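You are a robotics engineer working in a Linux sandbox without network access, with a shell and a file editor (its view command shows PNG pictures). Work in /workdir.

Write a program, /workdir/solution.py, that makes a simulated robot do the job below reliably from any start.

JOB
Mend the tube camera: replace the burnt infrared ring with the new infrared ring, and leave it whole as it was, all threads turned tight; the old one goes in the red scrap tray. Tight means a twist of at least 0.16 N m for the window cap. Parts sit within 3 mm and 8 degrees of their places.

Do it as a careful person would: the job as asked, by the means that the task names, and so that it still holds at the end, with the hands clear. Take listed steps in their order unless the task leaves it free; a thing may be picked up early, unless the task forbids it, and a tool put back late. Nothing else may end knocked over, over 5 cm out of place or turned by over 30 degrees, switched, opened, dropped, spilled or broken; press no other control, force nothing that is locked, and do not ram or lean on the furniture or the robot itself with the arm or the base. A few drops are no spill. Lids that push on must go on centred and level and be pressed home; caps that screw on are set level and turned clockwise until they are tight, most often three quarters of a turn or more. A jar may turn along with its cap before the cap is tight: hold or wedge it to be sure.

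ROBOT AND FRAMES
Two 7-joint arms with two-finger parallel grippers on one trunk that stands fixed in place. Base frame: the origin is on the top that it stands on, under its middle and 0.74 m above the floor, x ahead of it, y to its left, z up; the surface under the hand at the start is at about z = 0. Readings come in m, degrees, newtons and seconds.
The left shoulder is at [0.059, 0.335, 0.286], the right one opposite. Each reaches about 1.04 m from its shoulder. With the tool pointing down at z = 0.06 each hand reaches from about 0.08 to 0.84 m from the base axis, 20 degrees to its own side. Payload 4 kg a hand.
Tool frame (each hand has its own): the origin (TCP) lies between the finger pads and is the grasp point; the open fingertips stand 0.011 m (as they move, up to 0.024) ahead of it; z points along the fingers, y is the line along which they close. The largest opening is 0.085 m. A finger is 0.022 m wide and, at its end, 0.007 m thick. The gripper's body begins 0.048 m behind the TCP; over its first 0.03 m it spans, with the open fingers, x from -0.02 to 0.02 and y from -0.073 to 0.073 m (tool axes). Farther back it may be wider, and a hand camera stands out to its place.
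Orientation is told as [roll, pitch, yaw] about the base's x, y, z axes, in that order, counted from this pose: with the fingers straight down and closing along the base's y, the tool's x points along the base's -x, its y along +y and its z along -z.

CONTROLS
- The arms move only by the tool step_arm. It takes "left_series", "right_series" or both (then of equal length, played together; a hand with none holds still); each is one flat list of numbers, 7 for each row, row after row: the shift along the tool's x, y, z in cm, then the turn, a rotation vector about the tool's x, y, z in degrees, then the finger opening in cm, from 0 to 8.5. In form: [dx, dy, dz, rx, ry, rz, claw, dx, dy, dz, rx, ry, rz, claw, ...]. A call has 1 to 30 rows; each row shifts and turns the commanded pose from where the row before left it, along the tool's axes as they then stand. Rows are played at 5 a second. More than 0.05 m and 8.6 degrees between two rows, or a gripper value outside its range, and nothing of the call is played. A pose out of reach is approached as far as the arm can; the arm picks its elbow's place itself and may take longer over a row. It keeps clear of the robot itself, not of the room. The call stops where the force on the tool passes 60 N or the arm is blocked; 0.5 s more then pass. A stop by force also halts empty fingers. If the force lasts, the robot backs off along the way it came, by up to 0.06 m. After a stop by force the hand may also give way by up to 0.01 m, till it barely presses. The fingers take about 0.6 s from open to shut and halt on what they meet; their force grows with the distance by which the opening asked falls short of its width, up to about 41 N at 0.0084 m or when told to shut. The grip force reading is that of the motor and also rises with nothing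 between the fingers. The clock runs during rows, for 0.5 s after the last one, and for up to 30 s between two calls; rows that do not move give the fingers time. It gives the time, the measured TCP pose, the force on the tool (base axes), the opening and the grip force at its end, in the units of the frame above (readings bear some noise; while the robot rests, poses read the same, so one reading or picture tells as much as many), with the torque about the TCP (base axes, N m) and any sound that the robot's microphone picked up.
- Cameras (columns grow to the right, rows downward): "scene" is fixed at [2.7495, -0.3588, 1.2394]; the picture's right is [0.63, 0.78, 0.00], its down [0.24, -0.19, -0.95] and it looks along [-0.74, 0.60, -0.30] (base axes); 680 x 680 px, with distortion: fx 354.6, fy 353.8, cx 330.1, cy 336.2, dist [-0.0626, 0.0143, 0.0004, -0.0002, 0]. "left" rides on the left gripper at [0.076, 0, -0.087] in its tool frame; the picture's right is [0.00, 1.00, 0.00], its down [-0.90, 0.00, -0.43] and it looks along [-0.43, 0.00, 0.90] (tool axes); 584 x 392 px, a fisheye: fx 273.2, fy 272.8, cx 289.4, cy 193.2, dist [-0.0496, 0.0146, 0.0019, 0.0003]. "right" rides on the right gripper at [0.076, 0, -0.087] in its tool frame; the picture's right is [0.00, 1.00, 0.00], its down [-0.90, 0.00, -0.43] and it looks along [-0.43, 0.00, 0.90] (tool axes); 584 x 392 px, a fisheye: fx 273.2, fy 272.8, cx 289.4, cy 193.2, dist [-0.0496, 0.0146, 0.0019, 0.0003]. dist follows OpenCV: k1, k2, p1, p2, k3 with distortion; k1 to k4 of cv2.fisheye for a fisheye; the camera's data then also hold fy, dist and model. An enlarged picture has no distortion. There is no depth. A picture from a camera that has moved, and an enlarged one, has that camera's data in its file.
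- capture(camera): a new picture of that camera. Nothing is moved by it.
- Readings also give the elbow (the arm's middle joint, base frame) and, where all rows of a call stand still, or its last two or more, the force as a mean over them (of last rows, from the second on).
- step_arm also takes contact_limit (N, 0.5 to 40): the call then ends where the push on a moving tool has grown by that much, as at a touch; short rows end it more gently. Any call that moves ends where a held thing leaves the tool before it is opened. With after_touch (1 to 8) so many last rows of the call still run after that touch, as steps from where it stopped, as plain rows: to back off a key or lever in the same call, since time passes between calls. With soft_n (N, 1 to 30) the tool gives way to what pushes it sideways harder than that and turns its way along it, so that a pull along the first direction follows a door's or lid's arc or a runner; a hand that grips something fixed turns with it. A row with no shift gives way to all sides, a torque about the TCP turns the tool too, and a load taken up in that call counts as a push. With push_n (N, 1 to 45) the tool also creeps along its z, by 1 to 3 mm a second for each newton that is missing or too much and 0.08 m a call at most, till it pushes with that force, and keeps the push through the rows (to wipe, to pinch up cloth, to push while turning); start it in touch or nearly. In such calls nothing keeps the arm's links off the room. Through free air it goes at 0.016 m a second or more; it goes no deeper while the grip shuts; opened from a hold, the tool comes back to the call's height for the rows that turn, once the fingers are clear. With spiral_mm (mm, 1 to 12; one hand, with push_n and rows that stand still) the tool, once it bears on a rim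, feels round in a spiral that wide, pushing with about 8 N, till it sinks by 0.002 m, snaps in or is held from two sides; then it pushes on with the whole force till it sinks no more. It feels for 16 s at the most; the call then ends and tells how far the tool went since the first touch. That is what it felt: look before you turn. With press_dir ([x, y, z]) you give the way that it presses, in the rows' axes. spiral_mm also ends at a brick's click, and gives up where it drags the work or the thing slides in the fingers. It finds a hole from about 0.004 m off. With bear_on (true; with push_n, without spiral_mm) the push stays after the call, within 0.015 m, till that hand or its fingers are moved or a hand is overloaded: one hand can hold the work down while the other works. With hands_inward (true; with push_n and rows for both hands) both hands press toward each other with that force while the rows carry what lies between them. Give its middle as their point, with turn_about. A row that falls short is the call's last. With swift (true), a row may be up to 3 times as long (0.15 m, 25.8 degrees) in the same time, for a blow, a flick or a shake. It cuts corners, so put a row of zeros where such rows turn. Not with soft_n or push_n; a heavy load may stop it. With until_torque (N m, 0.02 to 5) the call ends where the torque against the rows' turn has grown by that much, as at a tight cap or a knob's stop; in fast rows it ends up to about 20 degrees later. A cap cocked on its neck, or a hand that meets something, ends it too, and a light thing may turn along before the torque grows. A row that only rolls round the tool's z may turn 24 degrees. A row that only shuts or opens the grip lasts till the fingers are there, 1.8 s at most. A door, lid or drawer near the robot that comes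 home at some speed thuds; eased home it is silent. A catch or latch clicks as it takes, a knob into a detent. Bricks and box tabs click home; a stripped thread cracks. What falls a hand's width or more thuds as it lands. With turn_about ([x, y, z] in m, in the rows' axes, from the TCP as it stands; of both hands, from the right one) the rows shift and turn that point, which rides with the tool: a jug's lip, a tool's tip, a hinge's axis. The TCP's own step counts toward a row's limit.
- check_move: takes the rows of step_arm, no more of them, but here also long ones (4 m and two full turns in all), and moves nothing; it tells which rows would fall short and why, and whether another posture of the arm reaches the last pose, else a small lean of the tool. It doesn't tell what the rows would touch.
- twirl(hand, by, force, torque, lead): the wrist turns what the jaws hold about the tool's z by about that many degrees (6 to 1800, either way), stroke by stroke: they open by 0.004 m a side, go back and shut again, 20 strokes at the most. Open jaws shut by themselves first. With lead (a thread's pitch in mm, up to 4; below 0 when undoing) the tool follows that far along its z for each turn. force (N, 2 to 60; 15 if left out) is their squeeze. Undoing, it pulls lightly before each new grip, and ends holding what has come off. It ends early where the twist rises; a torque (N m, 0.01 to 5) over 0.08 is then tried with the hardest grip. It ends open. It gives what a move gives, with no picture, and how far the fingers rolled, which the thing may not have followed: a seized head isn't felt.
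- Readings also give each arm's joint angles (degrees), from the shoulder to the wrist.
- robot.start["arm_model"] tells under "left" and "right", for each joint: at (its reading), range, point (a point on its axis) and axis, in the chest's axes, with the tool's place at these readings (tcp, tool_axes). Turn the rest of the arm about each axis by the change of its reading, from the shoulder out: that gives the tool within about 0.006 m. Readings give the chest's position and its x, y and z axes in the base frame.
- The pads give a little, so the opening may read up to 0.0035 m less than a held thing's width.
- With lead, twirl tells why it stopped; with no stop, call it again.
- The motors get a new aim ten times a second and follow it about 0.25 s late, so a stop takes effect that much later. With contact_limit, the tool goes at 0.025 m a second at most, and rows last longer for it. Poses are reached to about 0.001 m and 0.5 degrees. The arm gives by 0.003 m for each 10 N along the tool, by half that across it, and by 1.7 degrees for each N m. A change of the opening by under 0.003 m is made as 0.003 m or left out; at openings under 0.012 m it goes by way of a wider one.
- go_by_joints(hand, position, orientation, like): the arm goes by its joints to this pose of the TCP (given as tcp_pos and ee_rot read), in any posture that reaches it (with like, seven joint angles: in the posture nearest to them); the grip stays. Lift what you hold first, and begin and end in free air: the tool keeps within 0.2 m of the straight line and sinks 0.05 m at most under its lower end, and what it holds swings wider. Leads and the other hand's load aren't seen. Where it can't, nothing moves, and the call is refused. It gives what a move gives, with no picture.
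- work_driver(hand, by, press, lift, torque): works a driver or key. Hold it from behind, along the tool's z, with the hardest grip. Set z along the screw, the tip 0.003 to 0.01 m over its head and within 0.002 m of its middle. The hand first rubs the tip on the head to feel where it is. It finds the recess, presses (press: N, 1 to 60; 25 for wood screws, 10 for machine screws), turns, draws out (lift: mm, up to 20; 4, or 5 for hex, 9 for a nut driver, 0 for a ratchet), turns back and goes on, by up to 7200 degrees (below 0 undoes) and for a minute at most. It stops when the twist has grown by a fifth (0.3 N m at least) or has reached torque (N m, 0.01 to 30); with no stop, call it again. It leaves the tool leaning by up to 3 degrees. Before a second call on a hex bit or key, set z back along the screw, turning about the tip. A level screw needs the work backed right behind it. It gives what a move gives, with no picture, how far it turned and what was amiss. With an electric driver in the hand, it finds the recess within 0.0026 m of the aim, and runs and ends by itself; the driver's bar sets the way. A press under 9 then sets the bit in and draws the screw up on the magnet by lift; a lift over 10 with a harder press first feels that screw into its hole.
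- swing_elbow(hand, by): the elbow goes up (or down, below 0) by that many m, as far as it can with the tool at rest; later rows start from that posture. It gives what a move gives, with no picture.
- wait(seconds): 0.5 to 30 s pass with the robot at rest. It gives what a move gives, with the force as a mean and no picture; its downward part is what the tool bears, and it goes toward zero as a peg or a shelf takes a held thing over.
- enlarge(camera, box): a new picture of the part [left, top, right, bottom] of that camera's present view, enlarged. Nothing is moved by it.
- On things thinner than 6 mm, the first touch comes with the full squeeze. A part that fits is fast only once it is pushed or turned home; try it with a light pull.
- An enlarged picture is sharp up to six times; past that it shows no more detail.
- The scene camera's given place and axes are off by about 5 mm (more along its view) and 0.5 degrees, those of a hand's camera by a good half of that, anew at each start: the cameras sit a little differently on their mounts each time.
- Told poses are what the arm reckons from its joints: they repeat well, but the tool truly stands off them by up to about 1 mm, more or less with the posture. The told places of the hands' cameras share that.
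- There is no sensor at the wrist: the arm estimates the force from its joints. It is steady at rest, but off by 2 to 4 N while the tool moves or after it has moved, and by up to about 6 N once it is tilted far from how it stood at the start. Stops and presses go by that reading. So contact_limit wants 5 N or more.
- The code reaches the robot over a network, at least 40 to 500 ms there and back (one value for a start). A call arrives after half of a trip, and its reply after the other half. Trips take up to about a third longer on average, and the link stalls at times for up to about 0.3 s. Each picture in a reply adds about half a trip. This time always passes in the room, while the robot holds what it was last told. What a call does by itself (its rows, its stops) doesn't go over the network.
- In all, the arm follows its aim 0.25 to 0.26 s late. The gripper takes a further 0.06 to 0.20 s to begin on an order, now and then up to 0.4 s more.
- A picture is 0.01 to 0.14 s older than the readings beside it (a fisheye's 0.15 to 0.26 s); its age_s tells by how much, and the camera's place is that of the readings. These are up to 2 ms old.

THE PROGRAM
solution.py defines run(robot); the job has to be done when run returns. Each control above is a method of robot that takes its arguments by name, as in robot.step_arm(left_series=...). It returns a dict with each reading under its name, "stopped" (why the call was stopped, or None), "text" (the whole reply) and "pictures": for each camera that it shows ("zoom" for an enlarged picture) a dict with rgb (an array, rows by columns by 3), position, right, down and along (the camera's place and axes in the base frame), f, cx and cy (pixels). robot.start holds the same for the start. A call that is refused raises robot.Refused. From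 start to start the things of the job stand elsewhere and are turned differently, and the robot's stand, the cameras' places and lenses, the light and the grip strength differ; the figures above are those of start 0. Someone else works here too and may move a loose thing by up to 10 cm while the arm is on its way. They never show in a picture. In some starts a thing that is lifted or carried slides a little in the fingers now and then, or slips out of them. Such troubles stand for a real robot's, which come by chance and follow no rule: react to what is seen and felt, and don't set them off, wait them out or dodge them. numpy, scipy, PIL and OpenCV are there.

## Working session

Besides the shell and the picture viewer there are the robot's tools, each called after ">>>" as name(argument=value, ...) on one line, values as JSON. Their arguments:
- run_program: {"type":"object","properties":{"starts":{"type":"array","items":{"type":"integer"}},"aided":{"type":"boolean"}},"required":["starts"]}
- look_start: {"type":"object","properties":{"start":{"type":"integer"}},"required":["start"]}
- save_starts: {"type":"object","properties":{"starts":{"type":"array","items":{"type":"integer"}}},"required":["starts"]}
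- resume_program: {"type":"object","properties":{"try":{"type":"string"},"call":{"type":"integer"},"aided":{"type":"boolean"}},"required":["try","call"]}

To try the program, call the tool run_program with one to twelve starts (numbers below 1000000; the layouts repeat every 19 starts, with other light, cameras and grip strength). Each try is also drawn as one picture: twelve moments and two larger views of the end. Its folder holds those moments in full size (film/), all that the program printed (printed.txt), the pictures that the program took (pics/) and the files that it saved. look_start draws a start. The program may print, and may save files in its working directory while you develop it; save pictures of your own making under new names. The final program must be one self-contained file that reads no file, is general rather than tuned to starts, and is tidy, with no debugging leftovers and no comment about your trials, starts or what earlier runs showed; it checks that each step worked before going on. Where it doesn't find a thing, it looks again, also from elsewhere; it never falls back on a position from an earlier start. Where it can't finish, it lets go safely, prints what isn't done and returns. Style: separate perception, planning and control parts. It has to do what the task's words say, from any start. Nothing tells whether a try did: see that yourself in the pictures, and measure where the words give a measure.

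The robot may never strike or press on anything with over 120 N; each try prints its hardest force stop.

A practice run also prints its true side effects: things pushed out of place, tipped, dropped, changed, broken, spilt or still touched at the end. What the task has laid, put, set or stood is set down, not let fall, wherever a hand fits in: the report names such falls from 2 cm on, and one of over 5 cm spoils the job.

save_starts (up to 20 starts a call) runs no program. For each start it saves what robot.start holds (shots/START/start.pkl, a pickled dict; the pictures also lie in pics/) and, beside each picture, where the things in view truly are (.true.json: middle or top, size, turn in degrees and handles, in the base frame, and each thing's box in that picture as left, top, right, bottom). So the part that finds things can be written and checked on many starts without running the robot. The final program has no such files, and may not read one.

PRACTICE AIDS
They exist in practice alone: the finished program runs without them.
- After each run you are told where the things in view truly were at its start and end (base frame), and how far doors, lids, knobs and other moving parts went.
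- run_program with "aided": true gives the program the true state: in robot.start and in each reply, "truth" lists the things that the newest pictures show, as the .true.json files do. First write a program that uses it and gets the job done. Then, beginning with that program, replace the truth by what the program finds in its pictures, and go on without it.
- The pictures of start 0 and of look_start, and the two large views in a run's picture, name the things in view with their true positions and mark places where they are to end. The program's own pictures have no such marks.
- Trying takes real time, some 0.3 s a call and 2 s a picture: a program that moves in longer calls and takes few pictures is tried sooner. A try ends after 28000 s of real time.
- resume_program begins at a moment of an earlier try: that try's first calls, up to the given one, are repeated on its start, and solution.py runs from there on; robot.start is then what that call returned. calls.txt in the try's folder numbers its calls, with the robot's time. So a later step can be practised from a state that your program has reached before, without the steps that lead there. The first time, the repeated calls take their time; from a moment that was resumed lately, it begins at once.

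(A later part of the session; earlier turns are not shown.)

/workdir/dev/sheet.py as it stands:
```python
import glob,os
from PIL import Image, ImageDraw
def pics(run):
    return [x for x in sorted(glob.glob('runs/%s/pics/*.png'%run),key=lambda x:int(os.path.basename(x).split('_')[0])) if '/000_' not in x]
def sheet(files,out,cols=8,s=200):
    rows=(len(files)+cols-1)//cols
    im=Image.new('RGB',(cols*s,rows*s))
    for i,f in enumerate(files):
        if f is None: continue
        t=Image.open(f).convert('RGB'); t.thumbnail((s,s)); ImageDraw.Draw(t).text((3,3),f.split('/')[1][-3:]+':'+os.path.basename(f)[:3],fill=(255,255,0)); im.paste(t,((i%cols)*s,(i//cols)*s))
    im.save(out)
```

>>> run_program(starts=[5712,7601,7602,7603,7604,7605,7606,7607,7612,7614,7615,7617], aided=false)

```text
start 5712: the program ran to its end; ended at 628 s after 291 calls; force stops 0; side effects: none; picture: runs/038_start5712/film.png
truly, at the start (base frame, m): tube camera middle [0.584, -0.064, 0.067], turned 84.0 degrees; new infrared ring middle [0.648, 0.058, 0.015], turned -61.0 degrees; window cap middle [0.584, -0.064, 0.111], turned 84.0 degrees; sun shade middle [0.584, -0.064, 0.111], turned 84.0 degrees; red scrap tray top [0.576, 0.209, 0.013], turned 89.0 degrees; red scrap tray middle [0.576, 0.209, 0.02], turned 89.0 degrees; tube camera leaflet middle [0.218, 0.005, 0.133], turned 80.0 degrees; grey job board middle [0.542, -0.018, 0.005], turned 89.0 degrees
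truly, at the end (base frame, m): tube camera middle [0.585, -0.066, 0.067], turned 79.0 degrees; new infrared ring middle [0.585, -0.066, 0.103], turned -68.0 degrees; lamp diffuser middle [0.585, -0.066, 0.113], turned 81.0 degrees; lens collar middle [0.585, -0.066, 0.123], turned 79.0 degrees; window cap middle [0.585, -0.066, 0.111], turned -102.0 degrees; sun shade middle [0.585, -0.066, 0.111], turned 81.0 degrees; burnt infrared ring middle [0.576, 0.21, 0.019], turned 123.0 degrees; red scrap tray top [0.576, 0.21, 0.013], turned 89.0 degrees; grey job board middle [0.542, -0.017, 0.005], turned 89.0 degrees; red scrap tray middle [0.576, 0.21, 0.02], turned 89.0 degrees; tube camera leaflet middle [0.218, 0.005, 0.133], turned 80.0 degrees
The tube camera is mended and the burnt ring lies in the scrap tray.

start 7601: the program ran to its end; ended at 586 s after 266 calls; force stops 0; side effects: none; picture: runs/038_start7601/film.png
truly, at the start (base frame, m): tube camera middle [0.506, -0.079, 0.067], turned 61.0 degrees; new infrared ring middle [0.404, -0.021, 0.015], turned 22.0 degrees; window cap middle [0.506, -0.079, 0.111], turned 61.0 degrees; sun shade middle [0.506, -0.079, 0.111], turned 61.0 degrees; red scrap tray top [0.536, 0.099, 0.013], turned -96.0 degrees; red scrap tray middle [0.536, 0.099, 0.02], turned -96.0 degrees; tube camera leaflet middle [0.205, -0.012, 0.133], turned 89.0 degrees; grey job board middle [0.516, -0.025, 0.005], turned 88.0 degrees
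truly, at the end (base frame, m): tube camera middle [0.501, -0.084, 0.067], turned 56.0 degrees; new infrared ring middle [0.502, -0.083, 0.103], turned 28.0 degrees; lamp diffuser middle [0.501, -0.083, 0.113], turned 55.0 degrees; lens collar middle [0.501, -0.084, 0.123], turned 59.0 degrees; window cap middle [0.501, -0.084, 0.111], turned -98.0 degrees; sun shade middle [0.501, -0.084, 0.111], turned 63.0 degrees; burnt infrared ring middle [0.538, 0.099, 0.019], turned 9.0 degrees; red scrap tray top [0.536, 0.1, 0.013], turned -96.0 degrees; grey job board middle [0.516, -0.024, 0.005], turned 88.0 degrees; red scrap tray middle [0.536, 0.1, 0.02], turned -96.0 degrees; tube camera leaflet middle [0.205, -0.012, 0.133], turned 89.0 degrees; orange t-shirt middle [0.189, -0.519, 0.046], its own corners (two of the hem, then the upper outer ends) [[0.145, -0.618, 0.002], [0.164, -0.585, 0.001], [0.229, -0.616, 0.03], [0.214, -0.616, 0.004]], the middle of its top edge [0.21, -0.46, 0.078], 12% lying open
The tube camera is mended and the burnt ring lies in the scrap tray.

start 7602: the program ran to its end; ended at 655 s after 265 calls; force stops 0; side effects: none; picture: runs/038_start7602/film.png
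truly, at the start (base frame, m): tube camera middle [0.468, -0.016, 0.067], turned 51.0 degrees; new infrared ring middle [0.651, 0.057, 0.015], turned -6.0 degrees; window cap middle [0.468, -0.016, 0.111], turned 51.0 degrees; sun shade middle [0.468, -0.016, 0.111], turned 51.0 degrees; red scrap tray top [0.547, 0.116, 0.013], turned 91.0 degrees; grey job board middle [0.519, -0.112, 0.005], turned 91.0 degrees; tube camera leaflet middle [0.219, -0.067, 0.133], turned 85.0 degrees; red scrap tray middle [0.547, 0.116, 0.02], turned 91.0 degrees
truly, at the end (base frame, m): tube camera middle [0.472, -0.023, 0.067], turned 57.0 degrees; new infrared ring middle [0.473, -0.024, 0.103], turned -62.0 degrees; lamp diffuser middle [0.473, -0.024, 0.113], turned 56.0 degrees; lens collar middle [0.472, -0.023, 0.123], turned 64.0 degrees; window cap middle [0.472, -0.023, 0.111], turned 46.0 degrees; sun shade middle [0.472, -0.023, 0.111], turned 54.0 degrees; burnt infrared ring middle [0.544, 0.116, 0.019], turned 15.0 degrees; red scrap tray top [0.547, 0.118, 0.013], turned 91.0 degrees; grey job board middle [0.519, -0.111, 0.005], turned 91.0 degrees; tube camera leaflet middle [0.219, -0.067, 0.133], turned 85.0 degrees; red scrap tray middle [0.547, 0.118, 0.02], turned 91.0 degrees
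The tube camera is mended and the burnt ring lies in the scrap tray.

start 7603: the program ran to its end; ended at 685 s after 280 calls; force stops 0; side effects: none; picture: runs/038_start7603/film.png
truly, at the start (base frame, m): tube camera middle [0.552, -0.048, 0.067], turned 38.0 degrees; new infrared ring middle [0.536, 0.107, 0.015], turned 73.0 degrees; window cap middle [0.552, -0.048, 0.111], turned 38.0 degrees; sun shade middle [0.552, -0.048, 0.111], turned 38.0 degrees; red scrap tray top [0.545, 0.198, 0.013], turned 90.0 degrees; red scrap tray middle [0.545, 0.198, 0.02], turned 90.0 degrees; tube camera leaflet middle [0.218, -0.02, 0.133], turned 90.0 degrees; grey job board middle [0.515, -0.03, 0.005], turned 90.0 degrees
truly, at the end (base frame, m): tube camera middle [0.555, -0.051, 0.067], turned 35.0 degrees; new infrared ring middle [0.555, -0.051, 0.103], turned 64.0 degrees; lamp diffuser middle [0.555, -0.05, 0.113], turned 94.0 degrees; lens collar middle [0.555, -0.051, 0.123], turned 23.0 degrees; window cap middle [0.555, -0.051, 0.111], turned -135.0 degrees; sun shade middle [0.555, -0.051, 0.111], turned 31.0 degrees; burnt infrared ring middle [0.545, 0.198, 0.019], turned -6.0 degrees; red scrap tray top [0.545, 0.199, 0.013], turned 90.0 degrees; grey job board middle [0.515, -0.029, 0.005], turned 90.0 degrees; red scrap tray middle [0.545, 0.199, 0.02], turned 90.0 degrees; tube camera leaflet middle [0.218, -0.02, 0.133], turned 90.0 degrees
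The tube camera is mended and the burnt ring lies in the scrap tray.

start 7604: the program ran to its end; ended at 689 s after 278 calls; force stops 0; side effects: none; picture: runs/038_start7604/film.png
truly, at the start (base frame, m): tube camera middle [0.491, -0.067, 0.067], turned 98.0 degrees; new infrared ring middle [0.483, 0.079, 0.015], turned -149.0 degrees; window cap middle [0.491, -0.067, 0.111], turned 98.0 degrees; sun shade middle [0.491, -0.067, 0.111], turned 98.0 degrees; red scrap tray top [0.52, 0.184, 0.013], turned 90.0 degrees; red scrap tray middle [0.52, 0.184, 0.02], turned 90.0 degrees; grey job board middle [0.491, -0.045, 0.005], turned 90.0 degrees; tube camera leaflet middle [0.196, -0.015, 0.133], turned 93.0 degrees
truly, at the end (base frame, m): tube camera middle [0.487, -0.075, 0.067], turned 102.0 degrees; new infrared ring middle [0.486, -0.075, 0.103], turned 12.0 degrees; lamp diffuser middle [0.486, -0.075, 0.113], turned 102.0 degrees; lens collar middle [0.487, -0.075, 0.123], turned 105.0 degrees; window cap middle [0.487, -0.075, 0.111], turned -77.0 degrees; sun shade middle [0.487, -0.075, 0.111], turned 101.0 degrees; burnt infrared ring middle [0.52, 0.185, 0.019], turned 61.0 degrees; red scrap tray top [0.52, 0.185, 0.013], turned 90.0 degrees; grey job board middle [0.491, -0.043, 0.005], turned 90.0 degrees; tube camera leaflet middle [0.196, -0.015, 0.133], turned 93.0 degrees; red scrap tray middle [0.52, 0.185, 0.02], turned 90.0 degrees
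The tube camera is mended and the burnt ring lies in the scrap tray.

start 7605: the program ran to its end; ended at 704 s after 263 calls; force stops 0; side effects: none; picture: runs/038_start7605/film.png
truly, at the start (base frame, m): tube camera middle [0.528, -0.066, 0.067], turned 120.0 degrees; new infrared ring middle [0.614, 0.114, 0.015], turned 47.0 degrees; window cap middle [0.528, -0.066, 0.111], turned 120.0 degrees; sun shade middle [0.528, -0.066, 0.111], turned 120.0 degrees; red scrap tray top [0.589, 0.225, 0.013], turned -78.0 degrees; tube camera leaflet middle [0.202, -0.016, 0.133], turned 103.0 degrees; grey job board middle [0.515, 0.011, 0.005], turned 93.0 degrees; red scrap tray middle [0.589, 0.225, 0.02], turned -78.0 degrees
truly, at the end (base frame, m): tube camera middle [0.529, -0.071, 0.067], turned 124.0 degrees; new infrared ring middle [0.529, -0.072, 0.103], turned 34.0 degrees; lamp diffuser middle [0.529, -0.071, 0.113], turned 124.0 degrees; lens collar middle [0.528, -0.071, 0.123], turned 128.0 degrees; window cap middle [0.529, -0.071, 0.111], turned 120.0 degrees; sun shade middle [0.529, -0.071, 0.111], turned 124.0 degrees; burnt infrared ring middle [0.589, 0.225, 0.019], turned 96.0 degrees; red scrap tray top [0.589, 0.227, 0.013], turned -78.0 degrees; grey job board middle [0.514, 0.013, 0.005], turned 93.0 degrees; tube camera leaflet middle [0.202, -0.016, 0.133], turned 103.0 degrees; red scrap tray middle [0.589, 0.227, 0.02], turned -78.0 degrees
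The tube camera is mended and the burnt ring lies in the scrap tray.

start 7606: the program ran to its end; ended at 593 s after 262 calls; force stops 0; side effects: none; picture: runs/038_start7606/film.png
truly, at the start (base frame, m): tube camera middle [0.463, 0.05, 0.067], turned 107.0 degrees; new infrared ring middle [0.563, 0.079, 0.015], turned 145.0 degrees; window cap middle [0.463, 0.05, 0.111], turned 107.0 degrees; sun shade middle [0.463, 0.05, 0.111], turned 107.0 degrees; red scrap tray top [0.583, 0.195, 0.013], turned -106.0 degrees; tube camera leaflet middle [0.211, 0.021, 0.133], turned 79.0 degrees; grey job board middle [0.507, -0.026, 0.005], turned 89.0 degrees; red scrap tray middle [0.583, 0.195, 0.02], turned -106.0 degrees
truly, at the end (base frame, m): tube camera middle [0.462, 0.044, 0.067], turned 102.0 degrees; new infrared ring middle [0.462, 0.044, 0.103], turned 13.0 degrees; lamp diffuser middle [0.463, 0.045, 0.113], turned 103.0 degrees; lens collar middle [0.462, 0.045, 0.123], turned 103.0 degrees; window cap middle [0.462, 0.044, 0.111], turned -77.0 degrees; sun shade middle [0.462, 0.044, 0.111], turned 107.0 degrees; burnt infrared ring middle [0.583, 0.196, 0.019], turned 47.0 degrees; red scrap tray top [0.583, 0.196, 0.013], turned -106.0 degrees; grey job board middle [0.507, -0.025, 0.005], turned 89.0 degrees; tube camera leaflet middle [0.211, 0.021, 0.133], turned 79.0 degrees; red scrap tray middle [0.583, 0.196, 0.02], turned -106.0 degrees
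The tube camera is mended and the burnt ring lies in the scrap tray.

start 7607: the program ran to its end; ended at 638 s after 300 calls; force stops 0; side effects: none; picture: runs/038_start7607/film.png
truly, at the start (base frame, m): tube camera middle [0.602, -0.066, 0.067], turned 89.0 degrees; new infrared ring middle [0.521, 0.126, 0.015], turned 28.0 degrees; window cap middle [0.602, -0.066, 0.111], turned 89.0 degrees; sun shade middle [0.602, -0.066, 0.111], turned 89.0 degrees; red scrap tray top [0.44, -0.018, 0.013], turned -165.0 degrees; tube camera leaflet middle [0.203, 0.029, 0.133], turned 86.0 degrees; red scrap tray middle [0.44, -0.018, 0.02], turned -165.0 degrees; grey job board middle [0.534, -0.034, 0.005], turned 91.0 degrees
truly, at the end (base frame, m): tube camera middle [0.601, -0.066, 0.067], turned 89.0 degrees; window cap middle [0.601, -0.066, 0.111], turned -89.0 degrees; sun shade middle [0.601, -0.066, 0.111], turned 88.0 degrees; burnt infrared ring middle [0.441, -0.017, 0.019], turned -30.0 degrees; red scrap tray top [0.44, -0.018, 0.013], turned -165.0 degrees; grey job board middle [0.534, -0.033, 0.005], turned 91.0 degrees; red scrap tray middle [0.44, -0.018, 0.02], turned -165.0 degrees; tube camera leaflet middle [0.203, 0.029, 0.133], turned 86.0 degrees
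The tube camera is mended and the burnt ring lies in the scrap tray.

start 7612: the program ran to its end; ended at 687 s after 293 calls; force stops 0; side effects: none; picture: runs/038_start7612/film.png
truly, at the start (base frame, m): tube camera middle [0.584, -0.064, 0.067], turned 84.0 degrees; new infrared ring middle [0.648, 0.058, 0.015], turned -61.0 degrees; window cap middle [0.584, -0.064, 0.111], turned 84.0 degrees; sun shade middle [0.584, -0.064, 0.111], turned 84.0 degrees; red scrap tray top [0.576, 0.209, 0.013], turned 89.0 degrees; red scrap tray middle [0.576, 0.209, 0.02], turned 89.0 degrees; tube camera leaflet middle [0.218, 0.005, 0.133], turned 80.0 degrees; grey job board middle [0.542, -0.018, 0.005], turned 89.0 degrees
truly, at the end (base frame, m): tube camera middle [0.581, -0.063, 0.067], turned 80.0 degrees; new infrared ring middle [0.581, -0.063, 0.103], turned -67.0 degrees; lamp diffuser middle [0.581, -0.062, 0.113], turned 87.0 degrees; lens collar middle [0.581, -0.063, 0.123], turned 75.0 degrees; window cap middle [0.581, -0.063, 0.111], turned 71.0 degrees; sun shade middle [0.581, -0.063, 0.111], turned 79.0 degrees; burnt infrared ring middle [0.577, 0.21, 0.019], turned 41.0 degrees; red scrap tray top [0.576, 0.21, 0.013], turned 89.0 degrees; grey job board middle [0.542, -0.017, 0.005], turned 89.0 degrees; red scrap tray middle [0.576, 0.21, 0.02], turned 89.0 degrees; tube camera leaflet middle [0.218, 0.005, 0.133], turned 80.0 degrees
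The tube camera is mended and the burnt ring lies in the scrap tray.

start 7614: the program ran to its end; ended at 623 s after 288 calls; force stops 0; side effects: none; picture: runs/038_start7614/film.png
truly, at the start (base frame, m): tube camera middle [0.605, -0.136, 0.067], turned 107.0 degrees; new infrared ring middle [0.623, -0.034, 0.015], turned -166.0 degrees; window cap middle [0.605, -0.136, 0.111], turned 107.0 degrees; sun shade middle [0.605, -0.136, 0.111], turned 107.0 degrees; red scrap tray top [0.509, -0.011, 0.013], turned 109.0 degrees; red scrap tray middle [0.509, -0.011, 0.02], turned 109.0 degrees; tube camera leaflet middle [0.215, -0.028, 0.133], turned 94.0 degrees; grey job board middle [0.532, -0.13, 0.005], turned 92.0 degrees
truly, at the end (base frame, m): tube camera middle [0.606, -0.134, 0.067], turned 100.0 degrees; new infrared ring middle [0.606, -0.135, 0.103], turned -107.0 degrees; lamp diffuser middle [0.607, -0.134, 0.113], turned 103.0 degrees; lens collar middle [0.606, -0.134, 0.123], turned 103.0 degrees; window cap middle [0.606, -0.134, 0.111], turned -79.0 degrees; sun shade middle [0.606, -0.134, 0.111], turned 104.0 degrees; burnt infrared ring middle [0.51, -0.01, 0.019], turned 163.0 degrees; red scrap tray top [0.509, -0.01, 0.013], turned 108.0 degrees; grey job board middle [0.532, -0.129, 0.005], turned 92.0 degrees; red scrap tray middle [0.509, -0.01, 0.02], turned 108.0 degrees; tube camera leaflet middle [0.215, -0.028, 0.133], turned 94.0 degrees
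The tube camera is mended and the burnt ring lies in the scrap tray.

start 7615: the program ran to its end; ended at 604 s after 263 calls; force stops 0; side effects: none; picture: runs/038_start7615/film.png
truly, at the start (base frame, m): tube camera middle [0.456, -0.052, 0.067], turned 94.0 degrees; new infrared ring middle [0.448, 0.094, 0.015], turned 167.0 degrees; window cap middle [0.456, -0.052, 0.111], turned 94.0 degrees; sun shade middle [0.456, -0.052, 0.111], turned 94.0 degrees; red scrap tray top [0.585, 0.191, 0.013], turned -126.0 degrees; grey job board middle [0.512, -0.028, 0.005], turned 89.0 degrees; tube camera leaflet middle [0.219, 0.02, 0.133], turned 78.0 degrees; red scrap tray middle [0.585, 0.191, 0.02], turned -126.0 degrees
truly, at the end (base frame, m): tube camera middle [0.457, -0.057, 0.067], turned 101.0 degrees; new infrared ring middle [0.457, -0.056, 0.103], turned 130.0 degrees; lamp diffuser middle [0.458, -0.057, 0.113], turned 98.0 degrees; lens collar middle [0.457, -0.057, 0.123], turned 108.0 degrees; window cap middle [0.457, -0.057, 0.111], turned -81.0 degrees; sun shade middle [0.457, -0.057, 0.111], turned 95.0 degrees; burnt infrared ring middle [0.584, 0.191, 0.019], turned 17.0 degrees; red scrap tray top [0.585, 0.192, 0.013], turned -126.0 degrees; grey job board middle [0.512, -0.027, 0.005], turned 89.0 degrees; tube camera leaflet middle [0.219, 0.02, 0.133], turned 78.0 degrees; red scrap tray middle [0.585, 0.192, 0.02], turned -126.0 degrees; orange t-shirt middle [0.189, -0.519, 0.046], its own corners (two of the hem, then the upper outer ends) [[0.145, -0.618, 0.002], [0.165, -0.585, 0.001], [0.229, -0.615, 0.03], [0.214, -0.616, 0.004]], the middle of its top edge [0.211, -0.46, 0.078], 12%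 lying open
The tube camera is mended and the burnt ring lies in the scrap tray.

start 7617: the program ran to its end; ended at 716 s after 286 calls; force stops 0; side effects: none; picture: runs/038_start7617/film.png
truly, at the start (base frame, m): tube camera middle [0.455, -0.157, 0.067], turned 49.0 degrees; new infrared ring middle [0.639, 0.078, 0.015], turned 158.0 degrees; window cap middle [0.455, -0.157, 0.111], turned 49.0 degrees; sun shade middle [0.455, -0.157, 0.111], turned 49.0 degrees; red scrap tray top [0.497, 0.031, 0.013], turned 93.0 degrees; red scrap tray middle [0.497, 0.031, 0.02], turned 93.0 degrees; tube camera leaflet middle [0.233, -0.033, 0.133], turned 100.0 degrees; grey job board middle [0.53, -0.129, 0.005], turned 88.0 degrees
truly, at the end (base frame, m): tube camera middle [0.453, -0.16, 0.067], turned 57.0 degrees; new infrared ring middle [0.453, -0.161, 0.103], turned 148.0 degrees; lamp diffuser middle [0.453, -0.161, 0.113], turned 58.0 degrees; lens collar middle [0.452, -0.16, 0.123], turned 58.0 degrees; window cap middle [0.453, -0.16, 0.111], turned 95.0 degrees; sun shade middle [0.453, -0.16, 0.111], turned 56.0 degrees; burnt infrared ring middle [0.496, 0.032, 0.019], turned 19.0 degrees; red scrap tray top [0.496, 0.032, 0.013], turned 92.0 degrees; tube camera leaflet middle [0.233, -0.033, 0.133], turned 100.0 degrees; grey job board middle [0.53, -0.127, 0.005], turned 87.0 degrees; red scrap tray middle [0.496, 0.032, 0.02], turned 92.0 degrees; orange t-shirt middle [0.189, -0.619, 0.046], its own corners (two of the hem, then the upper outer ends) [[0.145, -0.718, 0.002], [0.164, -0.685, 0.001], [0.229, -0.716, 0.03], [0.214, -0.716, 0.004]], the middle of its top edge [0.21, -0.56, 0.078], 12%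 lying open
The tube camera is mended and the burnt ring lies in the scrap tray.
```

```bash
cd /workdir && cmp solution.py final_v5.py && cmp solution.py runs/038_start7617/solution.py && echo same; for r in runs/038_start*; do echo $r cap $(grep -c capture $r/calls.txt) enl $(grep -c enlarge $r/calls.txt) twirl $(grep -c twirl $r/calls.txt) calls $(wc -l < $r/calls.txt); done
python3 - <<'EOF'
exec(open('dev/sheet.py').read())
sheet(pics('038_start7607'),'pics/v7607.png',11,125)
sheet(pics('038_start7603')[8:]+[None]*2+pics('038_start7604')[8:],'pics/v7603.png',12,118)
sheet(pics('038_start7617'),'pics/v7617.png',11,125)
EOF
```

```text
same
runs/038_start5712 cap 4 enl 43 twirl 4 calls 291
runs/038_start7601 cap 4 enl 40 twirl 4 calls 266
runs/038_start7602 cap 4 enl 40 twirl 4 calls 265
runs/038_start7603 cap 4 enl 42 twirl 4 calls 280
runs/038_start7604 cap 4 enl 40 twirl 4 calls 278
runs/038_start7605 cap 4 enl 40 twirl 4 calls 263
runs/038_start7606 cap 4 enl 40 twirl 4 calls 262
runs/038_start7607 cap 5 enl 47 twirl 4 calls 300
runs/038_start7612 cap 4 enl 43 twirl 4 calls 293
runs/038_start7614 cap 4 enl 43 twirl 4 calls 288
runs/038_start7615 cap 4 enl 40 twirl 4 calls 263
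runs/038_start7617 cap 4 enl 41 twirl 5 calls 286
```

View /workdir/pics/v7607.png

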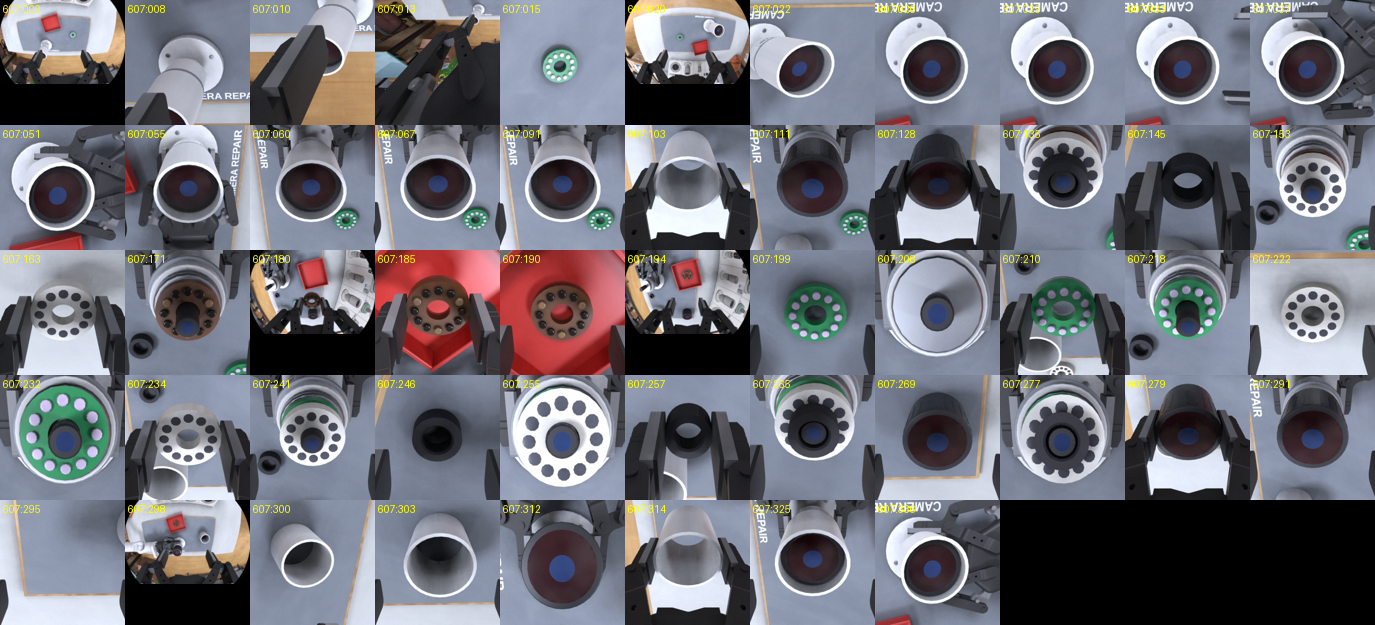

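View /workdir/pics/v7603.png

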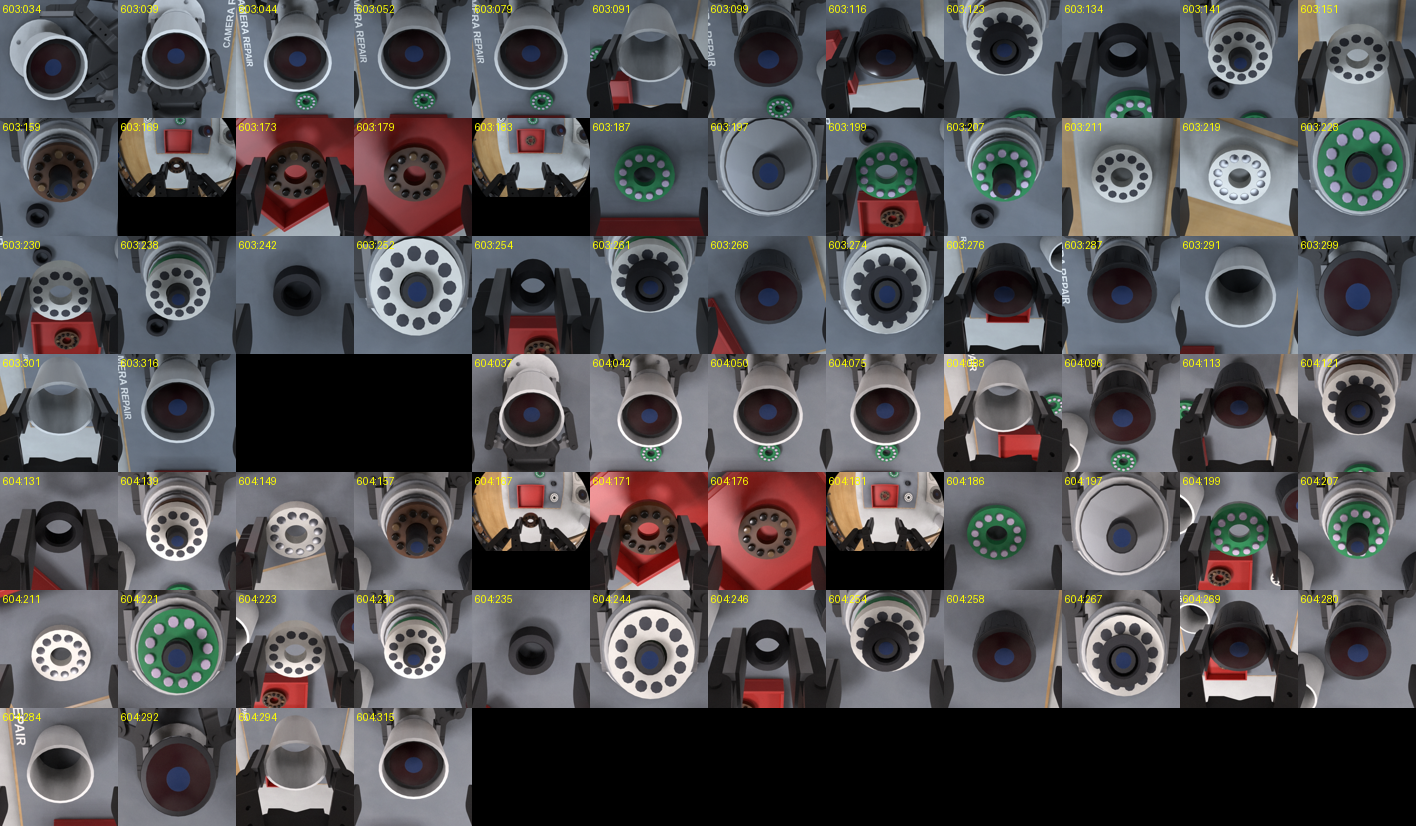

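View /workdir/pics/v7617.png

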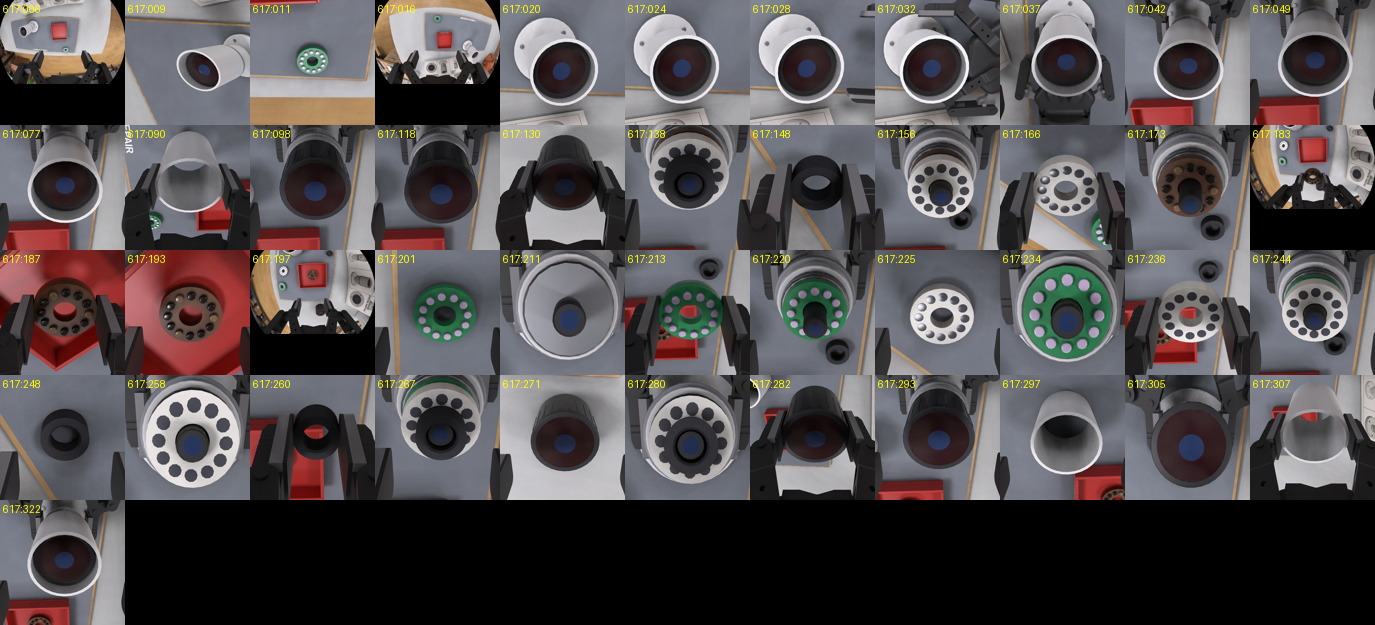

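```bash
cd /workdir && cmp solution.py final_v5.py && python3 -m py_compile solution.py && grep -nE "open\(|pickle|truth|imwrite|\.save\(|print\(|^def run|^import|^from" solution.py; echo ---; grep -niE "start [0-9]|trial|debug|earlier run" solution.py; echo ---; tail -42 runs/038_start7604/calls.txt | awk '{printf "%s:%s:%s ", $1,$2,$4}'
```

```text
8:from dataclasses import dataclass
10:import cv2
11:import numpy as np
12:from scipy.optimize import least_squares
13:from scipy.spatial.transform import Rotation
1312:def run(robot):
1319:            print(f"Could not {name}: {trouble}.")
1320:            print("Not done: " + "; ".join(name for name, _ in steps[number:]) + ".")
1324:                print(f"The hands could not be cleared: {second}.")
1326:    print("The tube camera is mended and the burnt ring lies in the scrap tray.")
---
---
237:615.9:step_arm 238:617.0:step_arm 239:618.3:wait 240:618.7:enlarge 241:620.7:step_arm 242:623.3:step_arm 243:624.7:wait 244:625.0:enlarge 245:626.4:step_arm 246:630.8:step_arm 247:632.7:step_arm 248:633.9:step_arm 249:635.6:step_arm 250:637.0:step_arm 251:638.4:wait 252:638.7:enlarge 253:640.3:wait 254:640.6:enlarge 255:642.4:step_arm 256:645.3:step_arm 257:646.8:step_arm 258:647.8:step_arm 259:649.8:step_arm 260:650.9:step_arm 261:651.9:step_arm 262:657.1:step_arm 263:662.0:step_arm 264:663.6:step_arm 265:664.9:step_arm 266:665.9:step_arm 267:670.8:step_arm 268:672.8:step_arm 269:674.1:step_arm 270:676.8:step_arm 271:677.8:step_arm 272:678.9:step_arm 273:680.2:wait 274:680.6:enlarge 275:682.9:step_arm 276:684.7:step_arm 277:686.8:step_arm 278:688.4:step_arm 
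```

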